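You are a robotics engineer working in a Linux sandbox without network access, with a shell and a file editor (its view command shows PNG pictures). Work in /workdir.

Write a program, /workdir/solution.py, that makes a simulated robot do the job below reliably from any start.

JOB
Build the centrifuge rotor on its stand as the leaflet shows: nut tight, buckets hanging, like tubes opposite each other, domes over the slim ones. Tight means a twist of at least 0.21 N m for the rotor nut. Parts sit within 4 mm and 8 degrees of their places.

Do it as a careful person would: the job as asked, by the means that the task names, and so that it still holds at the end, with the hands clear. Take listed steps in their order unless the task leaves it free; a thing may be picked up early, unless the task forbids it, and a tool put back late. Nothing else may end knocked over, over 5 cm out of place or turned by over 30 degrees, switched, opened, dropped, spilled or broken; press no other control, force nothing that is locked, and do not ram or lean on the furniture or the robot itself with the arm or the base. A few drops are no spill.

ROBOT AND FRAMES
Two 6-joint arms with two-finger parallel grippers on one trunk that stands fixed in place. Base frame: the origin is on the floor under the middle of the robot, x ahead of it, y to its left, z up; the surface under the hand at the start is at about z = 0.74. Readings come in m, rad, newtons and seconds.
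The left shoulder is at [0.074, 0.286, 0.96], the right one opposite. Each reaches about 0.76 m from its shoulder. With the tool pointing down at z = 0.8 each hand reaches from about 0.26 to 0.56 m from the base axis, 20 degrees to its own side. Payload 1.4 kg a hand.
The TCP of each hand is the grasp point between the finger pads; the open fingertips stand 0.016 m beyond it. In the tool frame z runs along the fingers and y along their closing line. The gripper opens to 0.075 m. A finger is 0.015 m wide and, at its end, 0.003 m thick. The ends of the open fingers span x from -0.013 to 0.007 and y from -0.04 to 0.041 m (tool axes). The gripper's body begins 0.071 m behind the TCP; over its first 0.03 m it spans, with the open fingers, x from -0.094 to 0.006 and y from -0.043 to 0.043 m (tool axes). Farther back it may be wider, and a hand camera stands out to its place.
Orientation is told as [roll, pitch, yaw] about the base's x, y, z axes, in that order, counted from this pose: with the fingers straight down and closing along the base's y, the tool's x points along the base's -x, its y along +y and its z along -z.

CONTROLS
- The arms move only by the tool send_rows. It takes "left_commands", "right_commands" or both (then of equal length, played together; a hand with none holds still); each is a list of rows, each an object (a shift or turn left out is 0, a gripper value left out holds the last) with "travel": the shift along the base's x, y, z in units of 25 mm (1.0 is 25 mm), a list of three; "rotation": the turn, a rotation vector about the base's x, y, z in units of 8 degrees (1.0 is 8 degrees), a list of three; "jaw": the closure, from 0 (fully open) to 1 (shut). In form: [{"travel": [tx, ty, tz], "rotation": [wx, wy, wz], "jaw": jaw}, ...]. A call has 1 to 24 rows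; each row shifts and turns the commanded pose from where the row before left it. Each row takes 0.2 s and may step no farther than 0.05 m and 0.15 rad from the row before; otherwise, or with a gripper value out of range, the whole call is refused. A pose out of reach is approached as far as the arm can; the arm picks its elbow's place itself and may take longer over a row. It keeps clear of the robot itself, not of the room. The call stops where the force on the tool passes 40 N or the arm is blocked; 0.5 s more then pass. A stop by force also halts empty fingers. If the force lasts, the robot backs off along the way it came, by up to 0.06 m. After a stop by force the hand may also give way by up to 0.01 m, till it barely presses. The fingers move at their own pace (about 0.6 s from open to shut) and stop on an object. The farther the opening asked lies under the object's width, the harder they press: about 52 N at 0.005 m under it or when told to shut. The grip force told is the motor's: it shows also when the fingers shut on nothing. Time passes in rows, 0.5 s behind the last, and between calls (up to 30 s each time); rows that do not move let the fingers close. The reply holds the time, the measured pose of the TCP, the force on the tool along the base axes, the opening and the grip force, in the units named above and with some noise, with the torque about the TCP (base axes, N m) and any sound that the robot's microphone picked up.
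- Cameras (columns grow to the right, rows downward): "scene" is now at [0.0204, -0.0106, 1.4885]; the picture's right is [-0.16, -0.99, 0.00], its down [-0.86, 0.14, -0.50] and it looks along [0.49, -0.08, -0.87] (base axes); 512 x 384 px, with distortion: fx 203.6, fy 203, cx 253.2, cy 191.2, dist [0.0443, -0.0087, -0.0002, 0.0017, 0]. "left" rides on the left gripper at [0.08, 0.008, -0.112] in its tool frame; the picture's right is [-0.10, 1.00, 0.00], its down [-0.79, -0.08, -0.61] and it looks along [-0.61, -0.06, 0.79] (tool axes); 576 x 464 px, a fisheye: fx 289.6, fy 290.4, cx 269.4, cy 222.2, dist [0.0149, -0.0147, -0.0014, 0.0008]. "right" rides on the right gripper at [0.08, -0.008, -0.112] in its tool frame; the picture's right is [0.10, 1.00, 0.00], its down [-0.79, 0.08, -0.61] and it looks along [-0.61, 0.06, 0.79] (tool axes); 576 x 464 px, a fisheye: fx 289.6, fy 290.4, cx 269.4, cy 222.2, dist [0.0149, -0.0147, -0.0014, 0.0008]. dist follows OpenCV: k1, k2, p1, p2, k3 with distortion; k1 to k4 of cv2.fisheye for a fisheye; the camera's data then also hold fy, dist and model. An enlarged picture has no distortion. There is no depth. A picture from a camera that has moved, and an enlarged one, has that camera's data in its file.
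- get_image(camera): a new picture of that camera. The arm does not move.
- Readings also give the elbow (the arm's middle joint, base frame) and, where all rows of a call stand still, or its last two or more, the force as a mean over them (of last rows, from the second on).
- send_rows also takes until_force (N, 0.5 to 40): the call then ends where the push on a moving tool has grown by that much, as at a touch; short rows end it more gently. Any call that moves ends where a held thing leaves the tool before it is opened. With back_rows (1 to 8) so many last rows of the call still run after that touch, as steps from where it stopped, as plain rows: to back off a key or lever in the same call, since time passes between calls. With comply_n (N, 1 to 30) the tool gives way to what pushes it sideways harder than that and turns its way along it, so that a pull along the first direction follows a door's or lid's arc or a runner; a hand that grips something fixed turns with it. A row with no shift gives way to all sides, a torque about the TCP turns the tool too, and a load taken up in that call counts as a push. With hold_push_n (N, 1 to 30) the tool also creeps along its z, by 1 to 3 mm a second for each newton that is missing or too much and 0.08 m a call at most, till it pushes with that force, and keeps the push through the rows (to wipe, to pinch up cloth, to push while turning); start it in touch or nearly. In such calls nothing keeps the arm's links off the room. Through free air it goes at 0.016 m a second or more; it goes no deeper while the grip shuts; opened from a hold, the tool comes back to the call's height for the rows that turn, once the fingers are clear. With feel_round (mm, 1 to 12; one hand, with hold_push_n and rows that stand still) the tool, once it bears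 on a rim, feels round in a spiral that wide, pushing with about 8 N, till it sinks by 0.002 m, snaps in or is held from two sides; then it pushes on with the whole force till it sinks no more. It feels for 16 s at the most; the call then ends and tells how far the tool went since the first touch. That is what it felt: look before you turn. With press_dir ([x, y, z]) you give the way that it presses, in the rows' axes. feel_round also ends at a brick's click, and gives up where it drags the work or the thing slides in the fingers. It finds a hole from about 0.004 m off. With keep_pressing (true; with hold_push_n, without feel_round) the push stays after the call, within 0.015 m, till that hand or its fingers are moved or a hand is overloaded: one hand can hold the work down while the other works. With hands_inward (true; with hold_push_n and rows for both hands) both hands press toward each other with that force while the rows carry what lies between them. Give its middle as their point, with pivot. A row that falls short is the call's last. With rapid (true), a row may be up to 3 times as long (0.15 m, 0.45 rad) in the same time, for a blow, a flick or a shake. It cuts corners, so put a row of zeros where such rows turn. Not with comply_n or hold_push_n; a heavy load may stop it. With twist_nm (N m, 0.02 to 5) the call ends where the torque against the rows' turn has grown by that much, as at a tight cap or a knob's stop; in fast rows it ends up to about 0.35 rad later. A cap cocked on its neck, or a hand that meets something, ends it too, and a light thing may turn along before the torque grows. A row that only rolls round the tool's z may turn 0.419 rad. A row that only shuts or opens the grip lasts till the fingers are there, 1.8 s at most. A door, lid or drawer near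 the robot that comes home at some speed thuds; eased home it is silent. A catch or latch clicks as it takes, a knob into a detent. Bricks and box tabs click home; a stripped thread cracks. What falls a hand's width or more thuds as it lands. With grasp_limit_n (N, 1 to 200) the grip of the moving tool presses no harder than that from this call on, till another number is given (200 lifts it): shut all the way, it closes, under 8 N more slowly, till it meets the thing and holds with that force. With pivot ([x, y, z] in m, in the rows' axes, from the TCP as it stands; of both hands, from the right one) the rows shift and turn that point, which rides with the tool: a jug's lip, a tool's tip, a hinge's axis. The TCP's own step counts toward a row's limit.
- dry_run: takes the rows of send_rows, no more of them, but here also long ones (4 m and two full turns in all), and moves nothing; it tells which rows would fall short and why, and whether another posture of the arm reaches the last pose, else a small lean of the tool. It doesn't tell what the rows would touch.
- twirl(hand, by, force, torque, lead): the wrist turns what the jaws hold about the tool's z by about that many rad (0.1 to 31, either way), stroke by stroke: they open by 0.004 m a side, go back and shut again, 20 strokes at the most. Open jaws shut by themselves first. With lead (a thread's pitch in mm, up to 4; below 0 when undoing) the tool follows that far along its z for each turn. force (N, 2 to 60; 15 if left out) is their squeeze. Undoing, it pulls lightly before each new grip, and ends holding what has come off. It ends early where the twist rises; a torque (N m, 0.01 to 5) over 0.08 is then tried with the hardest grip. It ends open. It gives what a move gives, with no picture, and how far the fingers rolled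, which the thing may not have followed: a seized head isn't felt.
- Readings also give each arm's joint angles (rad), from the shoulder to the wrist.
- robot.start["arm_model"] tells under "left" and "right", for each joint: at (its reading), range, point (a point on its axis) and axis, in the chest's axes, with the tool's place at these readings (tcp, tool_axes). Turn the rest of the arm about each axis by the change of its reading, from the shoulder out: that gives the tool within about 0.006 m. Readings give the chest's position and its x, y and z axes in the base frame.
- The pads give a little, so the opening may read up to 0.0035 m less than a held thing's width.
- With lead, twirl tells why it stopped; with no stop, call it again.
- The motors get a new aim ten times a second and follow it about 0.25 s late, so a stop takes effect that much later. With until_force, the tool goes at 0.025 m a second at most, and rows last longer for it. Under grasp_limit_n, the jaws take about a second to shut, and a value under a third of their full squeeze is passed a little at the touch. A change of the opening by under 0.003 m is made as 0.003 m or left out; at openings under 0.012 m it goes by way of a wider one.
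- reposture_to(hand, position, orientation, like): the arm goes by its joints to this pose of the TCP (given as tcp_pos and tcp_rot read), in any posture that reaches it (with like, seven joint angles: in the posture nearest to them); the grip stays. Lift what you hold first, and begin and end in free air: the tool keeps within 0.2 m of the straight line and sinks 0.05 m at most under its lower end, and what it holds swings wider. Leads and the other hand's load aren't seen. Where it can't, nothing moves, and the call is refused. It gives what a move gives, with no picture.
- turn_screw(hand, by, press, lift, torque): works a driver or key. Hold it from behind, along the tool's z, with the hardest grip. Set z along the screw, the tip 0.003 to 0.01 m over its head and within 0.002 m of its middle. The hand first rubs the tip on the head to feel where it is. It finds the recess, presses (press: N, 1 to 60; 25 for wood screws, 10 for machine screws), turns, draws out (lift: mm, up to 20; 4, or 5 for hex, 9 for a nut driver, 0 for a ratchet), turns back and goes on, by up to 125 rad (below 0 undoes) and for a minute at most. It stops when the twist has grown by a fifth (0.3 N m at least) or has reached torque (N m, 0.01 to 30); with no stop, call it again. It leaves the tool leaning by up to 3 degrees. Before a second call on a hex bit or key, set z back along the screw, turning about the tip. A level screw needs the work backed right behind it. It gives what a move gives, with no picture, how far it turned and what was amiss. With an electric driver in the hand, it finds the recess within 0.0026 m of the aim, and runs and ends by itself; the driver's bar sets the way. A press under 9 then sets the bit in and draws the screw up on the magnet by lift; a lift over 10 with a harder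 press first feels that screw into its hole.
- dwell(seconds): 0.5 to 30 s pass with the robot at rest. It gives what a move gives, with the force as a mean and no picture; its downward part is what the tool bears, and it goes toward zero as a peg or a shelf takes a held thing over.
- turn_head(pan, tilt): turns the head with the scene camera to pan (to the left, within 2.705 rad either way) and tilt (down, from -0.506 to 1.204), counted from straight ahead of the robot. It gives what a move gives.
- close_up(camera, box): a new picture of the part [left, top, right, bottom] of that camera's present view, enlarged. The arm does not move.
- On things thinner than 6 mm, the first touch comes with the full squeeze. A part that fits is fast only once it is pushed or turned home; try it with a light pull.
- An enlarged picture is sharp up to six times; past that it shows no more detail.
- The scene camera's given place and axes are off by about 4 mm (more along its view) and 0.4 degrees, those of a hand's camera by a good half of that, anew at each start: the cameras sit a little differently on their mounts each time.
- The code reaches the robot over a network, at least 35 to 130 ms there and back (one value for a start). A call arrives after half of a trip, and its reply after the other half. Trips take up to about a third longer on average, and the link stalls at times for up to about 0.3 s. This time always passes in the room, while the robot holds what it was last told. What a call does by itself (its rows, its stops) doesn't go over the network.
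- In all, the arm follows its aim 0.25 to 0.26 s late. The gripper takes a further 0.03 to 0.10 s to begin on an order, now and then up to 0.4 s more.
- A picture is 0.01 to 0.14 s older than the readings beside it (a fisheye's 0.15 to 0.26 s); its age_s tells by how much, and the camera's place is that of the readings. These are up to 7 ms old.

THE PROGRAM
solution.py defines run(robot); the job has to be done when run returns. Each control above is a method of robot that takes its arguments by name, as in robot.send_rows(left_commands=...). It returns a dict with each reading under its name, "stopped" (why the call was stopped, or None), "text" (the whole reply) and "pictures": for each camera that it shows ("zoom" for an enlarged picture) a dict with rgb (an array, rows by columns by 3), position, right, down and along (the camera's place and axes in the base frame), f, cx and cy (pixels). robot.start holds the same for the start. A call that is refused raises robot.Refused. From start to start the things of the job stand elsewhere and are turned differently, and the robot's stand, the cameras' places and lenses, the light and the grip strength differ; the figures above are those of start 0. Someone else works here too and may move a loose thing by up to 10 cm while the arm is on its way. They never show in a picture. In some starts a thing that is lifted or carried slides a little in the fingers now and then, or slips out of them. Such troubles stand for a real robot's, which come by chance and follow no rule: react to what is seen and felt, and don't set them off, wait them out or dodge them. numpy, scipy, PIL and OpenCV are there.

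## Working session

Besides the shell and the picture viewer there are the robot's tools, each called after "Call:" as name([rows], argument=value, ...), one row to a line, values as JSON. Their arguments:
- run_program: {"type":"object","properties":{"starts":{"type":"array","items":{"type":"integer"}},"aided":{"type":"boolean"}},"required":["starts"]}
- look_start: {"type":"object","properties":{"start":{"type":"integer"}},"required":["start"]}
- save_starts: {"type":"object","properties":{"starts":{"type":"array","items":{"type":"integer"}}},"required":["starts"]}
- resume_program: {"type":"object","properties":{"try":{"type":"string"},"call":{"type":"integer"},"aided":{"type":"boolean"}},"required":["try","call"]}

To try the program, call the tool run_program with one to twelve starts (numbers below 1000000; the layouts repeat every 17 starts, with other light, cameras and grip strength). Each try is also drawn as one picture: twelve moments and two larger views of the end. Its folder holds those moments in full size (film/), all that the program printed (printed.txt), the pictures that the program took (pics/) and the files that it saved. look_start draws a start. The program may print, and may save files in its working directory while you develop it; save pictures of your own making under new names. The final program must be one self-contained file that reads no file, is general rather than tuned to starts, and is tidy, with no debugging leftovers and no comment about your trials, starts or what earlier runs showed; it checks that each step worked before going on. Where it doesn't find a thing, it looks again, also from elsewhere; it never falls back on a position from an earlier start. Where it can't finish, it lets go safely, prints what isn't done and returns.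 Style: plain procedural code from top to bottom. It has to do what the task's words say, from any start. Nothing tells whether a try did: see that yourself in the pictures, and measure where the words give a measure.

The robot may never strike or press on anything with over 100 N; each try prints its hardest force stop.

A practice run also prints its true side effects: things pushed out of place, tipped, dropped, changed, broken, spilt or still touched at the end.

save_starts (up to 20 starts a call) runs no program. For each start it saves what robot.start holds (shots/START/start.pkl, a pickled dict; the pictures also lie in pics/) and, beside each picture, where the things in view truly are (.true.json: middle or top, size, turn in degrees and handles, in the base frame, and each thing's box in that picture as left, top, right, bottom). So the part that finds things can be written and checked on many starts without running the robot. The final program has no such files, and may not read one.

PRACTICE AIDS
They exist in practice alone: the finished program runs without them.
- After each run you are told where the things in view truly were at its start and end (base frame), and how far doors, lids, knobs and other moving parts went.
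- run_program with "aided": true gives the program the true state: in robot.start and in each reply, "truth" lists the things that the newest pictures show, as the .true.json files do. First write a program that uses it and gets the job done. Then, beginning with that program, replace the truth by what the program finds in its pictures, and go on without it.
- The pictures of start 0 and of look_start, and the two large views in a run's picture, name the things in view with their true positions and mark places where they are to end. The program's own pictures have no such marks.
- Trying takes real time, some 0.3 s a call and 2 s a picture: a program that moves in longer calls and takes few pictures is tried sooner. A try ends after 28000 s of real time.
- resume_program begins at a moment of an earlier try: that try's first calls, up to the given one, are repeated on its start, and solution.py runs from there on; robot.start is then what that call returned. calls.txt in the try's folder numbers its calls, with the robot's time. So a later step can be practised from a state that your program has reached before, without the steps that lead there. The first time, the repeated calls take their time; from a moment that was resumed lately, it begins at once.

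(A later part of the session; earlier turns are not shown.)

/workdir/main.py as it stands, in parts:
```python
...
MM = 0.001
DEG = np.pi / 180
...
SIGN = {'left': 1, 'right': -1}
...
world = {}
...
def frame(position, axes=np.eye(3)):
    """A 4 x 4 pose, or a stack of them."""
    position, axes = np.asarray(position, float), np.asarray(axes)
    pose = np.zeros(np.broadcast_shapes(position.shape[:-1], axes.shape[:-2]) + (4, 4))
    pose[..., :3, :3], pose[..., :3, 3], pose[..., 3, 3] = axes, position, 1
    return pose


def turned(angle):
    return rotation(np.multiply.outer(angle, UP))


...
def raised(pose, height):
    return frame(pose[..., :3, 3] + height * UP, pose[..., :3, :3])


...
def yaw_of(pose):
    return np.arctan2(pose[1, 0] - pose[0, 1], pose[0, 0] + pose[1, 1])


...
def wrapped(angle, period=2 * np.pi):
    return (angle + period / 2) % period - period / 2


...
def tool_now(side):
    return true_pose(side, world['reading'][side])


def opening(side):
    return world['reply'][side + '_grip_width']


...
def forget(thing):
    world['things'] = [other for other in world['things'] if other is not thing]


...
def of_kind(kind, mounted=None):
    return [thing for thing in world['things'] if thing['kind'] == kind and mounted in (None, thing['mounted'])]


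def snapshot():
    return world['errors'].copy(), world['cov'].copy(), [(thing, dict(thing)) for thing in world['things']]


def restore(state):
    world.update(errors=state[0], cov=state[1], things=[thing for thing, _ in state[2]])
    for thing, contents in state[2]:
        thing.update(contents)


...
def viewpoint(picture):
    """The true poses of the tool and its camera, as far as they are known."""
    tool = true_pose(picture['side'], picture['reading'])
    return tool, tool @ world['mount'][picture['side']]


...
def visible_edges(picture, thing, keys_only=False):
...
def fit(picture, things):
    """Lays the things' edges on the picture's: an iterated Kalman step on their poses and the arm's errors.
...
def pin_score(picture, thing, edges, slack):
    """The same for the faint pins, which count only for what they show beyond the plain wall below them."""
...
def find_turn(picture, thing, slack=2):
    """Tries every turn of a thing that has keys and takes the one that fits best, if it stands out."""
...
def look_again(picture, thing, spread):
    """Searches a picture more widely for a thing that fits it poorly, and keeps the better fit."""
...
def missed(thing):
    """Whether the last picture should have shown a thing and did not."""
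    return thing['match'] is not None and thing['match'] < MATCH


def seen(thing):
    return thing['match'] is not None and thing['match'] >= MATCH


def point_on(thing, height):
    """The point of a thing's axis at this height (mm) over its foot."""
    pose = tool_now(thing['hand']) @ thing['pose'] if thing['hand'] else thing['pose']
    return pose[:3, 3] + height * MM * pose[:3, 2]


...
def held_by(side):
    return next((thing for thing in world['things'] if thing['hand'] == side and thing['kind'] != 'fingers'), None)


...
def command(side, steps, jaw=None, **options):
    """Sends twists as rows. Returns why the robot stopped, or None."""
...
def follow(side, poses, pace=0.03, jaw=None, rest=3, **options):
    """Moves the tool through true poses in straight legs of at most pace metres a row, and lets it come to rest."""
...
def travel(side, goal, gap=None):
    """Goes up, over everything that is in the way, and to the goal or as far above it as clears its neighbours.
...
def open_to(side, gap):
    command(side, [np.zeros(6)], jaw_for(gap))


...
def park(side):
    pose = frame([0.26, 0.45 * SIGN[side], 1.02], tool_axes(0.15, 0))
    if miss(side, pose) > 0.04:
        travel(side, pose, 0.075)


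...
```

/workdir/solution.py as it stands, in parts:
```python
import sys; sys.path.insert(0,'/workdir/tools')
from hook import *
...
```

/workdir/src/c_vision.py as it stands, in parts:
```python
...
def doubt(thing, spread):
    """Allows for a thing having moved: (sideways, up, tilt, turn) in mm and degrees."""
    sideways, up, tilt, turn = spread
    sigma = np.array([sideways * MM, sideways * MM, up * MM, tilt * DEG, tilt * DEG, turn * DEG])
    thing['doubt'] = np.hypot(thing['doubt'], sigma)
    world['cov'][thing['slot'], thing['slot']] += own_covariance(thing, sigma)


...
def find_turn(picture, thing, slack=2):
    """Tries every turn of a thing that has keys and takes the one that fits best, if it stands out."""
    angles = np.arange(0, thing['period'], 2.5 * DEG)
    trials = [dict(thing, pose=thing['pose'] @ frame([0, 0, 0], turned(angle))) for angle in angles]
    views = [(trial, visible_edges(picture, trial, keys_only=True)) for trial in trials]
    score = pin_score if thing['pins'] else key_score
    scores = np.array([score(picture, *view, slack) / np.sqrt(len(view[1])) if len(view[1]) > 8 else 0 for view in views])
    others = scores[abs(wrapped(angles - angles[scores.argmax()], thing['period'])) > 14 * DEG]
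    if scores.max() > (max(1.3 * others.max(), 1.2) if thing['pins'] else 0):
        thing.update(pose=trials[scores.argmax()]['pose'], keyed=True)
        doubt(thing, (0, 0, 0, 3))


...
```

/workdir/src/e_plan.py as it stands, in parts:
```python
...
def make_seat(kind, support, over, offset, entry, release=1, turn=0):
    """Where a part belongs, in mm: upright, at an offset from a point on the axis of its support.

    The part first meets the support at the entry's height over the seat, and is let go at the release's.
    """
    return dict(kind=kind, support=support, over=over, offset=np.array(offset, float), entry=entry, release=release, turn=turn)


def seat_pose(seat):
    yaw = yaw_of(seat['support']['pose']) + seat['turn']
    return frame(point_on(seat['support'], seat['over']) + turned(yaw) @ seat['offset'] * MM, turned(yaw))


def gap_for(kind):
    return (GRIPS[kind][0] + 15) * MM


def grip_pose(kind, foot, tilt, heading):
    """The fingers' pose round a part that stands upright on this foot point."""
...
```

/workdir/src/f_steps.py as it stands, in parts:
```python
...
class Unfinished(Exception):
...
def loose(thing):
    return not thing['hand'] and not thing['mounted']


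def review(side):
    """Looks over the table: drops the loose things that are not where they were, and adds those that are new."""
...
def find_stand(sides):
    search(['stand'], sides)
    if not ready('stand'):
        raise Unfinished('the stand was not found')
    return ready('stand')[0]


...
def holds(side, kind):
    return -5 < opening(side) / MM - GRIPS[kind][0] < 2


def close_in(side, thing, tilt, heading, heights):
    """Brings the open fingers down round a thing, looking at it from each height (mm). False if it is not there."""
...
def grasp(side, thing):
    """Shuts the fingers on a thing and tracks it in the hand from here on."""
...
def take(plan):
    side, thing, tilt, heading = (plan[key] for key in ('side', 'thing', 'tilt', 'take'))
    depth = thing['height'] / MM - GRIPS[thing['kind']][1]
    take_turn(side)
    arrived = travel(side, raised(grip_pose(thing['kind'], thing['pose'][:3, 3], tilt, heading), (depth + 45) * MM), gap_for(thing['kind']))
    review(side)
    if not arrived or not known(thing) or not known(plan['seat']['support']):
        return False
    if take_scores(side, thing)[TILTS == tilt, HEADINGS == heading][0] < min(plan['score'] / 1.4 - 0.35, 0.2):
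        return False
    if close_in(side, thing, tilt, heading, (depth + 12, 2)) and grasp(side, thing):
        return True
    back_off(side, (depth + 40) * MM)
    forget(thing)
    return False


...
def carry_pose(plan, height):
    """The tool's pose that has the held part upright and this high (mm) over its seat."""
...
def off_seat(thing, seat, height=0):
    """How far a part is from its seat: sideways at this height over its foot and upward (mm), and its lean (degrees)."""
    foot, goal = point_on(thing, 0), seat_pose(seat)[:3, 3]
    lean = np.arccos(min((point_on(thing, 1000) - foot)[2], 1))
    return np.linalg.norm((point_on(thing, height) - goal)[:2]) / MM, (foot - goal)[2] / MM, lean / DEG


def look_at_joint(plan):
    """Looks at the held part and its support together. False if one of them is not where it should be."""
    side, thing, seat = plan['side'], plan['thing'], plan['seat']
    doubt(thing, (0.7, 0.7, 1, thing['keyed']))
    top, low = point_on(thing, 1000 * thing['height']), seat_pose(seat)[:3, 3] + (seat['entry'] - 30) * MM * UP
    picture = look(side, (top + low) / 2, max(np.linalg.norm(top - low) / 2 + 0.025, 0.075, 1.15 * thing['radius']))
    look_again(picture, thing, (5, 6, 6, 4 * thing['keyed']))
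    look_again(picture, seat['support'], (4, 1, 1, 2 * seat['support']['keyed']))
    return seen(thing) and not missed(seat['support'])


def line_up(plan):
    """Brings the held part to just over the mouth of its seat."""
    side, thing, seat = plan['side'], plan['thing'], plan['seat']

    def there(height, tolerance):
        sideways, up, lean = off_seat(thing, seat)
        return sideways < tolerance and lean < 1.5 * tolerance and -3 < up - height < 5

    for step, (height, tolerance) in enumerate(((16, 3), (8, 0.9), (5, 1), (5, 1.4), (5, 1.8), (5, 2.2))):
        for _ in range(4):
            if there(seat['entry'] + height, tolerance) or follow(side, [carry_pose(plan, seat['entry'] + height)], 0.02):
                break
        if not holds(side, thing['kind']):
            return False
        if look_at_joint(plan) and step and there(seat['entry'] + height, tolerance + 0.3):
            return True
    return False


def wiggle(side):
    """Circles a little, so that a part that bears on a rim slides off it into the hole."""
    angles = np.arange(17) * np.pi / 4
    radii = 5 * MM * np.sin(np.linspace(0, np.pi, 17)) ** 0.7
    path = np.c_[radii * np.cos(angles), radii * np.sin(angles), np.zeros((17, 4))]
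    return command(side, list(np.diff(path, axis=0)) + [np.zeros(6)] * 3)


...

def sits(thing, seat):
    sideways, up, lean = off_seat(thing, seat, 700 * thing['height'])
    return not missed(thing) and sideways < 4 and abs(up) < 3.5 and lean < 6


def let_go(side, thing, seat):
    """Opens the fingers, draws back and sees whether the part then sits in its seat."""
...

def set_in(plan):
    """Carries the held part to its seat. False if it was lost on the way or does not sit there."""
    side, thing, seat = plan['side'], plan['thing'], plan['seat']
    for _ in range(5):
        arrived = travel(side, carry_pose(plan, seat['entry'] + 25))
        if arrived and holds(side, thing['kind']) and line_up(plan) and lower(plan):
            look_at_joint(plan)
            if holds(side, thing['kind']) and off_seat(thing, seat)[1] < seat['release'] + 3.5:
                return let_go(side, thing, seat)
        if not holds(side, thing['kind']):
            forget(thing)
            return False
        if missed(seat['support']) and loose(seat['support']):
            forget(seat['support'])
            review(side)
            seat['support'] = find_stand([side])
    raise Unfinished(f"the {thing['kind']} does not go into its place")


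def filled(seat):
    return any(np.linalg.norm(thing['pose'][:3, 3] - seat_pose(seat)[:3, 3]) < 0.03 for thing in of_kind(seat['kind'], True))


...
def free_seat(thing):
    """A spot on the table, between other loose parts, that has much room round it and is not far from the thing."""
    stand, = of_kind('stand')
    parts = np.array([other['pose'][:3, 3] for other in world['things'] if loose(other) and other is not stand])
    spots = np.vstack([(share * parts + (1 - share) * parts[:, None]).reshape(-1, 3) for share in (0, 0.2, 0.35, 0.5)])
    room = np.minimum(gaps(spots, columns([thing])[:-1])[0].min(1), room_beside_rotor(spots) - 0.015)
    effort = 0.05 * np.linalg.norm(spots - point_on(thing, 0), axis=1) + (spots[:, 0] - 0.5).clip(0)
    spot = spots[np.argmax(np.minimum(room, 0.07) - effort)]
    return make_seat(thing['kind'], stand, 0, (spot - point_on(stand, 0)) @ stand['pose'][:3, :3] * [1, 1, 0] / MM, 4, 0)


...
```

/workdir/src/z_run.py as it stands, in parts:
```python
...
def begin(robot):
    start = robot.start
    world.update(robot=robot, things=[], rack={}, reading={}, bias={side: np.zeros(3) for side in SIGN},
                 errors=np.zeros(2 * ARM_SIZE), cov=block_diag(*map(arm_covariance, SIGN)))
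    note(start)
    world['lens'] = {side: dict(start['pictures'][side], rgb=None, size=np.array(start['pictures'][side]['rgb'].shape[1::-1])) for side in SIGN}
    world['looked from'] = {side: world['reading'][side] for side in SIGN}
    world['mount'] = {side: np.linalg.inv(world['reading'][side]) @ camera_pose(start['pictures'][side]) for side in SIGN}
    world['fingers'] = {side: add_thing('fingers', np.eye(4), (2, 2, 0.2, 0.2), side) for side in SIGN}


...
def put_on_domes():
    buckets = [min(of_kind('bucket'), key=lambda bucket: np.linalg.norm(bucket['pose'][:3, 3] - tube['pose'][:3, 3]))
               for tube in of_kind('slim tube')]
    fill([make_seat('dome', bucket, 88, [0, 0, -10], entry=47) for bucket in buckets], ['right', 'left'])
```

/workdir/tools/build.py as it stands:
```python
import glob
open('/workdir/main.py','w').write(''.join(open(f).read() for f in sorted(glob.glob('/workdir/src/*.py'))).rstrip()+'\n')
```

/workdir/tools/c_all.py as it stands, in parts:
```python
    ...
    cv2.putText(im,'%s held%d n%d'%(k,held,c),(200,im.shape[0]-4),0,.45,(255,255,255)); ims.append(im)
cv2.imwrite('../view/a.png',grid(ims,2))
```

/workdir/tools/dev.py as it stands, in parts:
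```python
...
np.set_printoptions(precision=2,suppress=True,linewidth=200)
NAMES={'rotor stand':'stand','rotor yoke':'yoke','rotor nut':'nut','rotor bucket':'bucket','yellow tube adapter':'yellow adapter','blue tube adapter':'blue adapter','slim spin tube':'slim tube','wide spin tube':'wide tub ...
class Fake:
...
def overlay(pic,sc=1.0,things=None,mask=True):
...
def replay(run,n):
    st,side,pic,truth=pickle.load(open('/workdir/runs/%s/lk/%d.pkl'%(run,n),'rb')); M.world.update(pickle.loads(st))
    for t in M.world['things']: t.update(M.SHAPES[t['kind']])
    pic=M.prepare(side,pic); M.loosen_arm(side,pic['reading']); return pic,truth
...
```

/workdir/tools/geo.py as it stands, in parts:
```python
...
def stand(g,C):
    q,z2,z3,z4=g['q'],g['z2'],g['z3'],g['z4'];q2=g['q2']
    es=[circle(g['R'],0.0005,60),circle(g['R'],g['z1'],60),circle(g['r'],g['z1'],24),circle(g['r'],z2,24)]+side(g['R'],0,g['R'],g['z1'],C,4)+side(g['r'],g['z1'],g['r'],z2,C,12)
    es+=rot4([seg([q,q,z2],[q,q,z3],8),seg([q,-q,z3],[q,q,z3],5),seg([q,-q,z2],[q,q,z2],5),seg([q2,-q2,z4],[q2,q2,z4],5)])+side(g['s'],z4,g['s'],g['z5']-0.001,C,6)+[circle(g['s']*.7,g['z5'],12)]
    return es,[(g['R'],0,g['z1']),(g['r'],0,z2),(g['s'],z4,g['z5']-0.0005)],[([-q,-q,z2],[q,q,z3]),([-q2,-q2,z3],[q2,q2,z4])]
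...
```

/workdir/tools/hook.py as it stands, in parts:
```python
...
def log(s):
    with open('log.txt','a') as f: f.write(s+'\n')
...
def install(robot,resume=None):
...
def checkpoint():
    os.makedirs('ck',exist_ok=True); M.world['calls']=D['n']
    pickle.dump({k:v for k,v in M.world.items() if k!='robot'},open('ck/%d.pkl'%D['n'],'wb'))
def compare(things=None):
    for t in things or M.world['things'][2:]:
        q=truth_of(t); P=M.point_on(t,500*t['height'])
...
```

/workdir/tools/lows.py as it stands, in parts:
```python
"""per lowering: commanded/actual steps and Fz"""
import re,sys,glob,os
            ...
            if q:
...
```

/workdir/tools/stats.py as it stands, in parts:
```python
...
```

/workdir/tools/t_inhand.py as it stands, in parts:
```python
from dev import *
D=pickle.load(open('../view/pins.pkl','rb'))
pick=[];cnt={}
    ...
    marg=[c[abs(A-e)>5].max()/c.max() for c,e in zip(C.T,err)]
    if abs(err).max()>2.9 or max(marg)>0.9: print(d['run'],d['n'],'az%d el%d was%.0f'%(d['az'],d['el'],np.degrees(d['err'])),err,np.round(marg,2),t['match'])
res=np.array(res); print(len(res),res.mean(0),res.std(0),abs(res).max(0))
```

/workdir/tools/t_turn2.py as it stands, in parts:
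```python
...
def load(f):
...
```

```bash
cd /workdir && python - <<'EOF'
p='src/f_steps.py'; s=open(p).read()
def rep(a,b):
    global s
    assert s.count(a)==1,a
    s=s.replace(a,b)
rep('''    look_again(picture, seat['support'], (4, 1, 1, 2 * seat['support']['keyed']))
    return''','''    look_again(picture, seat['support'], (4, 1, 1, 2 * seat['support']['keyed']))
    if thing['pins'] and seen(thing):
        find_turn(picture, thing, slack=0)
        fit(picture, [thing])
    return''')
rep('''    for step, (height, tolerance) in enumerate(((16, 3), (8, 0.9), (5, 1), (5, 1.4), (5, 1.8), (5, 2.2))):
''','''    first = max(off_seat(thing, seat)[1] - seat['entry'] - 10, 16)
    for step, (height, tolerance) in enumerate(((first, 3), (8, 0.9), (5, 1), (5, 1.4), (5, 1.8), (5, 2.2))):
''')
a=s.index("def wiggle(side):"); b=s.index("def sits(")
s=s[:a]+'''def wiggle(side, twist):
    """Circles and twists a little, so that a part that bears on a rim slides off it into the hole."""
    angles = np.arange(17) * np.pi / 4
    radii = 5 * MM * np.sin(angles / 4).clip(0) ** 0.7
    path = np.c_[radii * np.cos(angles), radii * np.sin(angles), np.zeros((17, 3)), twist * np.sin(angles / 2)]
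    return command(side, list(np.diff(path, axis=0)) + [np.zeros(6)] * 3)


def lower(plan):
    """Lowers the held part into its seat; past the mouth the seat guides it. False if something holds it up."""
    side, thing, seat = plan['side'], plan['thing'], plan['seat']
    behind, wiggled_at = 0, np.inf
    while (height := off_seat(thing, seat)[1]) > seat['release'] + 1.5:
        step = min(height - seat['release'], 8 if height > seat['entry'] - 10 or height < 14 else min(height - 12, 24))
        guided = height < seat['entry'] and off_seat(thing, seat)[0] < 2
        if follow(side, [raised(tool_now(side), -step * MM) if guided else carry_pose(plan, height - step)], 0.008):
            return False
        behind = max(behind + 0.75 * step - height + off_seat(thing, seat)[1], 0)
        if behind > 7:
            if wiggled_at - height < 4 or wiggle(side, 7 * DEG * thing['keyed']):
                return height < seat['release'] + 3
            behind, wiggled_at = 2, height
    return True


'''+s[b:]
a=s.index("def set_in(plan):"); b=s.index("def filled(")
s=s[:a]+'''def put_back(plan):
    """Sets the held part down where it was taken from."""
    plan = dict(plan, seat=plan['home'], put=plan['take'])
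    travel(plan['side'], carry_pose(plan, plan['seat']['entry'] + 25))
    line_up(plan)
    lower(plan)
    if not let_go(plan['side'], plan['thing'], plan['seat']):
        forget(plan['thing'])


def set_in(plan):
    """Carries the held part to its seat. False if it was lost on the way, did not go in or does not sit there."""
    side, thing, seat = plan['side'], plan['thing'], plan['seat']
    for _ in range(4):
        arrived = travel(side, carry_pose(plan, seat['entry'] + 25))
        if arrived and holds(side, thing['kind']) and line_up(plan) and lower(plan):
            look_at_joint(plan)
            if holds(side, thing['kind']) and off_seat(thing, seat)[1] < seat['release'] + 3.5:
                return let_go(side, thing, seat)
        if not holds(side, thing['kind']):
            forget(thing)
            return False
        if missed(seat['support']) and loose(seat['support']):
            forget(seat['support'])
            review(side)
            seat['support'] = find_stand([side])
    put_back(plan)
    return False


'''+s[b:]
rep('''    if close_in(side, thing, tilt, heading, (depth + 12, 2)) and grasp(side, thing):
        return True
''','''    if close_in(side, thing, tilt, heading, (depth + 12, 2)):
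        plan['home'] = table_seat(thing, thing['pose'][:3, 3])
        if grasp(side, thing):
            world['carrying'] = plan
            return True
''')
rep('''    spot = spots[np.argmax(np.minimum(room, 0.07) - effort)]
    return make_seat(thing['kind'], stand, 0, (spot - point_on(stand, 0)) @ stand['pose'][:3, :3] * [1, 1, 0] / MM, 4, 0)
''','''    return table_seat(thing, np.r_[spots[np.argmax(np.minimum(room, 0.07) - effort), :2], point_on(thing, 0)[2]])
''')
open(p,'w').write(s)
p='src/e_plan.py'; s=open(p).read()
rep('''    return frame(point_on(seat['support'], seat['over']) + turned(yaw) @ seat['offset'] * MM, turned(yaw))
''','''    return frame(point_on(seat['support'], seat['over']) + turned(yaw) @ seat['offset'] * MM, turned(yaw))


def table_seat(thing, spot):
    """A seat for a loose part at a spot on the table or in the rack."""
    nothing = dict(SHAPES['stand'], pose=frame(spot, turned(yaw_of(thing['pose']))), hand=None, match=None, mounted=True)
    return make_seat(thing['kind'], nothing, 0, [0, 0, 0], entry=60 if thing['kind'].endswith('tube') else 4, release=0)
''')
open(p,'w').write(s)
EOF
grep -n "support" src/*.py
```

```text
src/e_plan.py:10:def make_seat(kind, support, over, offset, entry, release=1, turn=0):
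src/e_plan.py:11:    """Where a part belongs, in mm: upright, at an offset from a point on the axis of its support.
src/e_plan.py:13:    The part first meets the support at the entry's height over the seat, and is let go at the release's.
src/e_plan.py:15:    return dict(kind=kind, support=support, over=over, offset=np.array(offset, float), entry=entry, release=release, turn=turn)
src/e_plan.py:19:    yaw = yaw_of(seat['support']['pose']) + seat['turn']
src/e_plan.py:20:    return frame(point_on(seat['support'], seat['over']) + turned(yaw) @ seat['offset'] * MM, turned(yaw))
src/f_steps.py:100:    if not arrived or not known(thing) or not known(plan['seat']['support']):
src/f_steps.py:134:    """Looks at the held part and its support together. False if one of them is not where it should be."""
src/f_steps.py:140:    look_again(picture, seat['support'], (4, 1, 1, 2 * seat['support']['keyed']))
src/f_steps.py:144:    return seen(thing) and not missed(seat['support'])
src/f_steps.py:232:        if missed(seat['support']) and loose(seat['support']):
src/f_steps.py:233:            forget(seat['support'])
src/f_steps.py:235:            seat['support'] = find_stand([side])
src/f_steps.py:251:        if not known(empty[0]['support']):
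src/f_steps.py:252:            empty[0]['support'] = find_stand(sides)
```

```bash
cd /workdir && python - <<'EOF'
p='src/e_plan.py'; s=open(p).read()
a=s.index("    nothing = dict("); b=s.index("def gap_for")
s=s[:a]+'''    stand, yaw = of_kind('stand')[0], yaw_of(thing['pose'])
    offset = (spot - point_on(stand, 0)) @ turned(yaw) / MM
    return make_seat(thing['kind'], stand, 0, offset, 60 if thing['kind'].endswith('tube') else 4, 0, yaw - yaw_of(stand['pose']))


'''+s[b:]
open(p,'w').write(s)
p='src/z_run.py'; s=open(p).read()
s=s.replace("make_seat('dome', bucket, 88, [0, 0, -10], entry=47)","make_seat('dome', bucket, 88, [0, 0, -10], entry=10)")
s=s.replace("world.update(robot=robot, things=[], rack={},","world.update(robot=robot, things=[], rack={}, carrying=None,")
s+='''

STEPS = [(survey, 'finding the parts'), (mount_yoke, 'the yoke'), (fasten_nut, 'the nut'), (hang_buckets, 'the buckets'),
         (insert_adapters, 'the adapters'), (insert_tubes, 'the tubes'), (put_on_domes, 'the domes')]


def clear_hands():
    """Puts back what a hand still holds, and moves both hands away from the work."""
    for side in SIGN:
        if held_by(side):
            put_back(world['carrying'])
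        elif opening(side) < 0.07:
            open_to(side, opening(side) + 0.012)
    for side in SIGN:
        park(side)


def run(robot):
    begin(robot)
    for number, (step, _) in enumerate(STEPS):
        try:
            step()
        except (Unfinished, robot.Refused) as trouble:
            print(f'Stopped: {trouble}. Not done:', ', '.join(name for _, name in STEPS[number:]) + '.')
            break
    else:
        print('The rotor is built.')
    clear_hands()
'''
open(p,'w').write(s)
EOF
python tools/build.py; cd tools; cat > t_inhand2.py <<'EOF'
from dev import *
D=pickle.load(open('../view/pins.pkl','rb'))
pick=[];cnt={}
for d in D:
    k=(d['run'],d['slot'].start)
    if d['held'] and cnt.get(k,0)<2: cnt[k]=cnt.get(k,0)+1; pick.append(d)
res=[];rng=np.random.default_rng(0)
for d in pick:
    pic,_=replay(d['run'],d['n'])
    t=[t for t in M.world['things'] if t['slot']==d['slot']][0]
    st=M.snapshot(); M.fit(pic,M.world['things'])
    tool=M.viewpoint(pic)[0]
    # truth in tool frame from the old model's fit
    y_old=None
    M.restore(st); t=[t for t in M.world['things'] if t['slot']==d['slot']][0]
    q=pickle.load(open('/workdir/runs/%s/lk/%d.pkl'%(d['run'],d['n']),'rb'))[3]
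    t['pose']=t['pose']@M.frame([0,0,0],M.turned(np.radians(rng.choice([-10,10]))))
    M.fit(pic,M.world['things']); M.look_again(pic,t,(5,6,6,4))
    P=M.point_on(t,44); q=min([c for c in q if c['name']=='rotor bucket'],key=lambda c:np.linalg.norm(c['centre']-P))
    err=lambda:np.degrees(M.wrapped(M.yaw_of(M.viewpoint(pic)[0]@t['pose'])-np.radians(q['yaw'])-d['rot'],np.pi))
    e0=err(); m0=t['match']; M.find_turn(pic,t,0); e1=err(); M.fit(pic,[t]); e2=err(); res.append((e0,e1,e2,t['match']))
    if abs(e2)>2.5: print(d['run'],d['n'],'az%d el%d'%(d['az'],d['el']),np.round([e0,e1,e2,m0,t['match']],2))
res=np.array(res); print(len(res),res.mean(0),res.std(0),abs(res).max(0))
EOF
time python t_inhand2.py
```

```text
021_start6 295 az85 el27 [11.43 11.43 11.47  0.73  0.71]
021_start6 297 az85 el27 [-8.26 -8.26 -8.25  0.72  0.72]
104 [ 1.03  0.14 -0.03  0.83] [10.7   1.64  1.46  0.05] [19.03 11.43 11.47  0.92]
real	1m3.023s
user	1m48.178s
sys	0m0.299s
```

```bash
cd /workdir/tools && cat > /tmp/v.py <<'EOF'
import sys; sys.path.insert(0,'/workdir/tools')
from dev import *
D=pickle.load(open('../view/pins.pkl','rb'))
d=[d for d in D if d['run']=='021_start6' and d['n']==295 and d['held']][0]
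pic,_=replay(d['run'],d['n']); t=[t for t in M.world['things'] if t['slot']==d['slot']][0]
M.fit(pic,M.world['things'])
for sl in (0,1):
  C=[]
  for a in np.arange(0,180,2.5):
    tr=dict(t,pose=t['pose']@M.frame([0,0,0],M.turned(np.radians(a)))); e=M.visible_edges(pic,tr,True); C.append(M.pin_score(pic,tr,e,sl)/np.sqrt(len(e)))
  print(np.round(C,1))
cv2.imwrite('../view/a.png',np.hstack([overlay(pic,1.3,things=[M.world['things'][2]]),overlay(pic,1.3)]))
EOF
python /tmp/v.py
```

```text
[ 2.9  0.5 -0.  -0.4 -0.1 -0.1  0.2 -1.  -0.7 -0.3 -0.7 -1.2 -0.  -0.8 -0.6 -1.2 -1.2 -0.9 -1.8 -1.6 -0.6 -0.9 -1.2 -0.9 -1.3 -1.1 -1.3 -1.6 -1.4 -1.6 -0.9 -0.4 -0.2 -0.8 -0.8 -1.4 -1.  -0.6 -0.2
 -1.  -2.  -1.2 -0.  -0.1 -0.3 -0.2  0.2 -0.1  0.5  0.9 -0.2 -0.3 -0.1  0.6  0.1 -0.  -0.7  0.3 -0.4 -0.5 -0.2 -0.1 -0.1 -0.5 -0.5 -0.3 -0.6 -0.6 -0.5 -0.3 -1.1 -0.8]
[ 3.6  1.4  0.5 -0.1  0.  -0.5 -0.2 -1.1 -0.7 -0.6 -1.  -1.  -0.4 -0.6 -0.8 -1.2 -1.6 -1.  -1.7 -1.5 -1.3 -1.4 -2.  -1.3 -1.6 -1.5 -1.3 -1.9 -1.8 -2.  -1.1 -0.9 -0.8 -1.3 -1.3 -1.2 -1.1 -0.5 -0.3
 -0.8 -1.  -0.8  0.1  0.4  0.3 -0.4  0.3  0.1  1.1  1.2  0.  -0.4  0.2  0.8  0.6  0.1 -0.6 -0.2 -0.2 -0.8 -0.3 -0.2 -0.1 -0.4 -0.7 -0.4 -0.7 -0.5 -0.1 -0.3 -0.7  0. ]
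```

View /workdir/view/a.png

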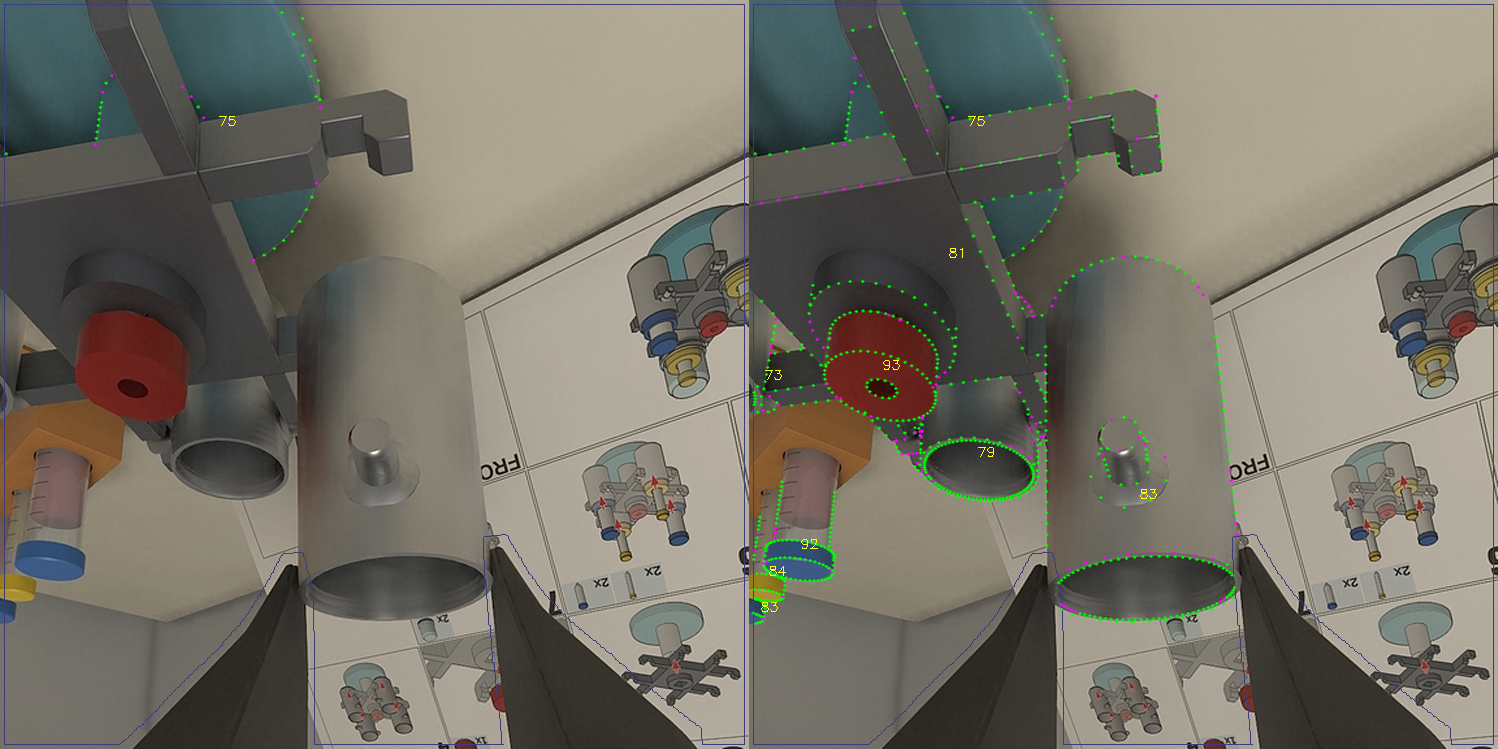

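```bash
cd /workdir && python - <<'EOF'
p='src/c_vision.py'; s=open(p).read()
old=s[s.index('    """Tries every turn of a thing'):s.index("    trials = [dict(thing")]
s=s.replace(old,'''    """Tries the turns of a thing that has keys, finely round a known one, and takes the best if it stands out."""
    angles = np.arange(-30, 31) * DEG if thing['keyed'] else np.arange(0, thing['period'], 2.5 * DEG)
''')
s=s.replace("        doubt(thing, (0, 0, 0, 3))\n","        doubt(thing, (0, 0, 0, 2 + slack / 2))\n")
open(p,'w').write(s)
EOF
python tools/build.py; cd tools; python t_inhand2.py; sed -i 's/M.let_go/M.let_go/' hook.py; cat > ../solution.py <<'EOF'
import sys; sys.path.insert(0,'/workdir/tools')
from hook import *
import resource,traceback
def run(robot):
    install(robot)
    try:
        for step,_ in M.STEPS:
            checkpoint(); log('#### '+step.__name__); step()
        print('DONE')
    except Exception as e:
        log(traceback.format_exc()); print('FAIL',step.__name__,repr(e))
    checkpoint(); M.clear_hands(); compare(); log('rss %d cpu %.0f'%(resource.getrusage(0).ru_maxrss/1024,time.process_time()))
EOF
```

```text
104 [ 1.03 -0.05 -0.06  0.83] [10.7   0.77  0.48  0.05] [19.03  2.27  1.46  0.93]
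```

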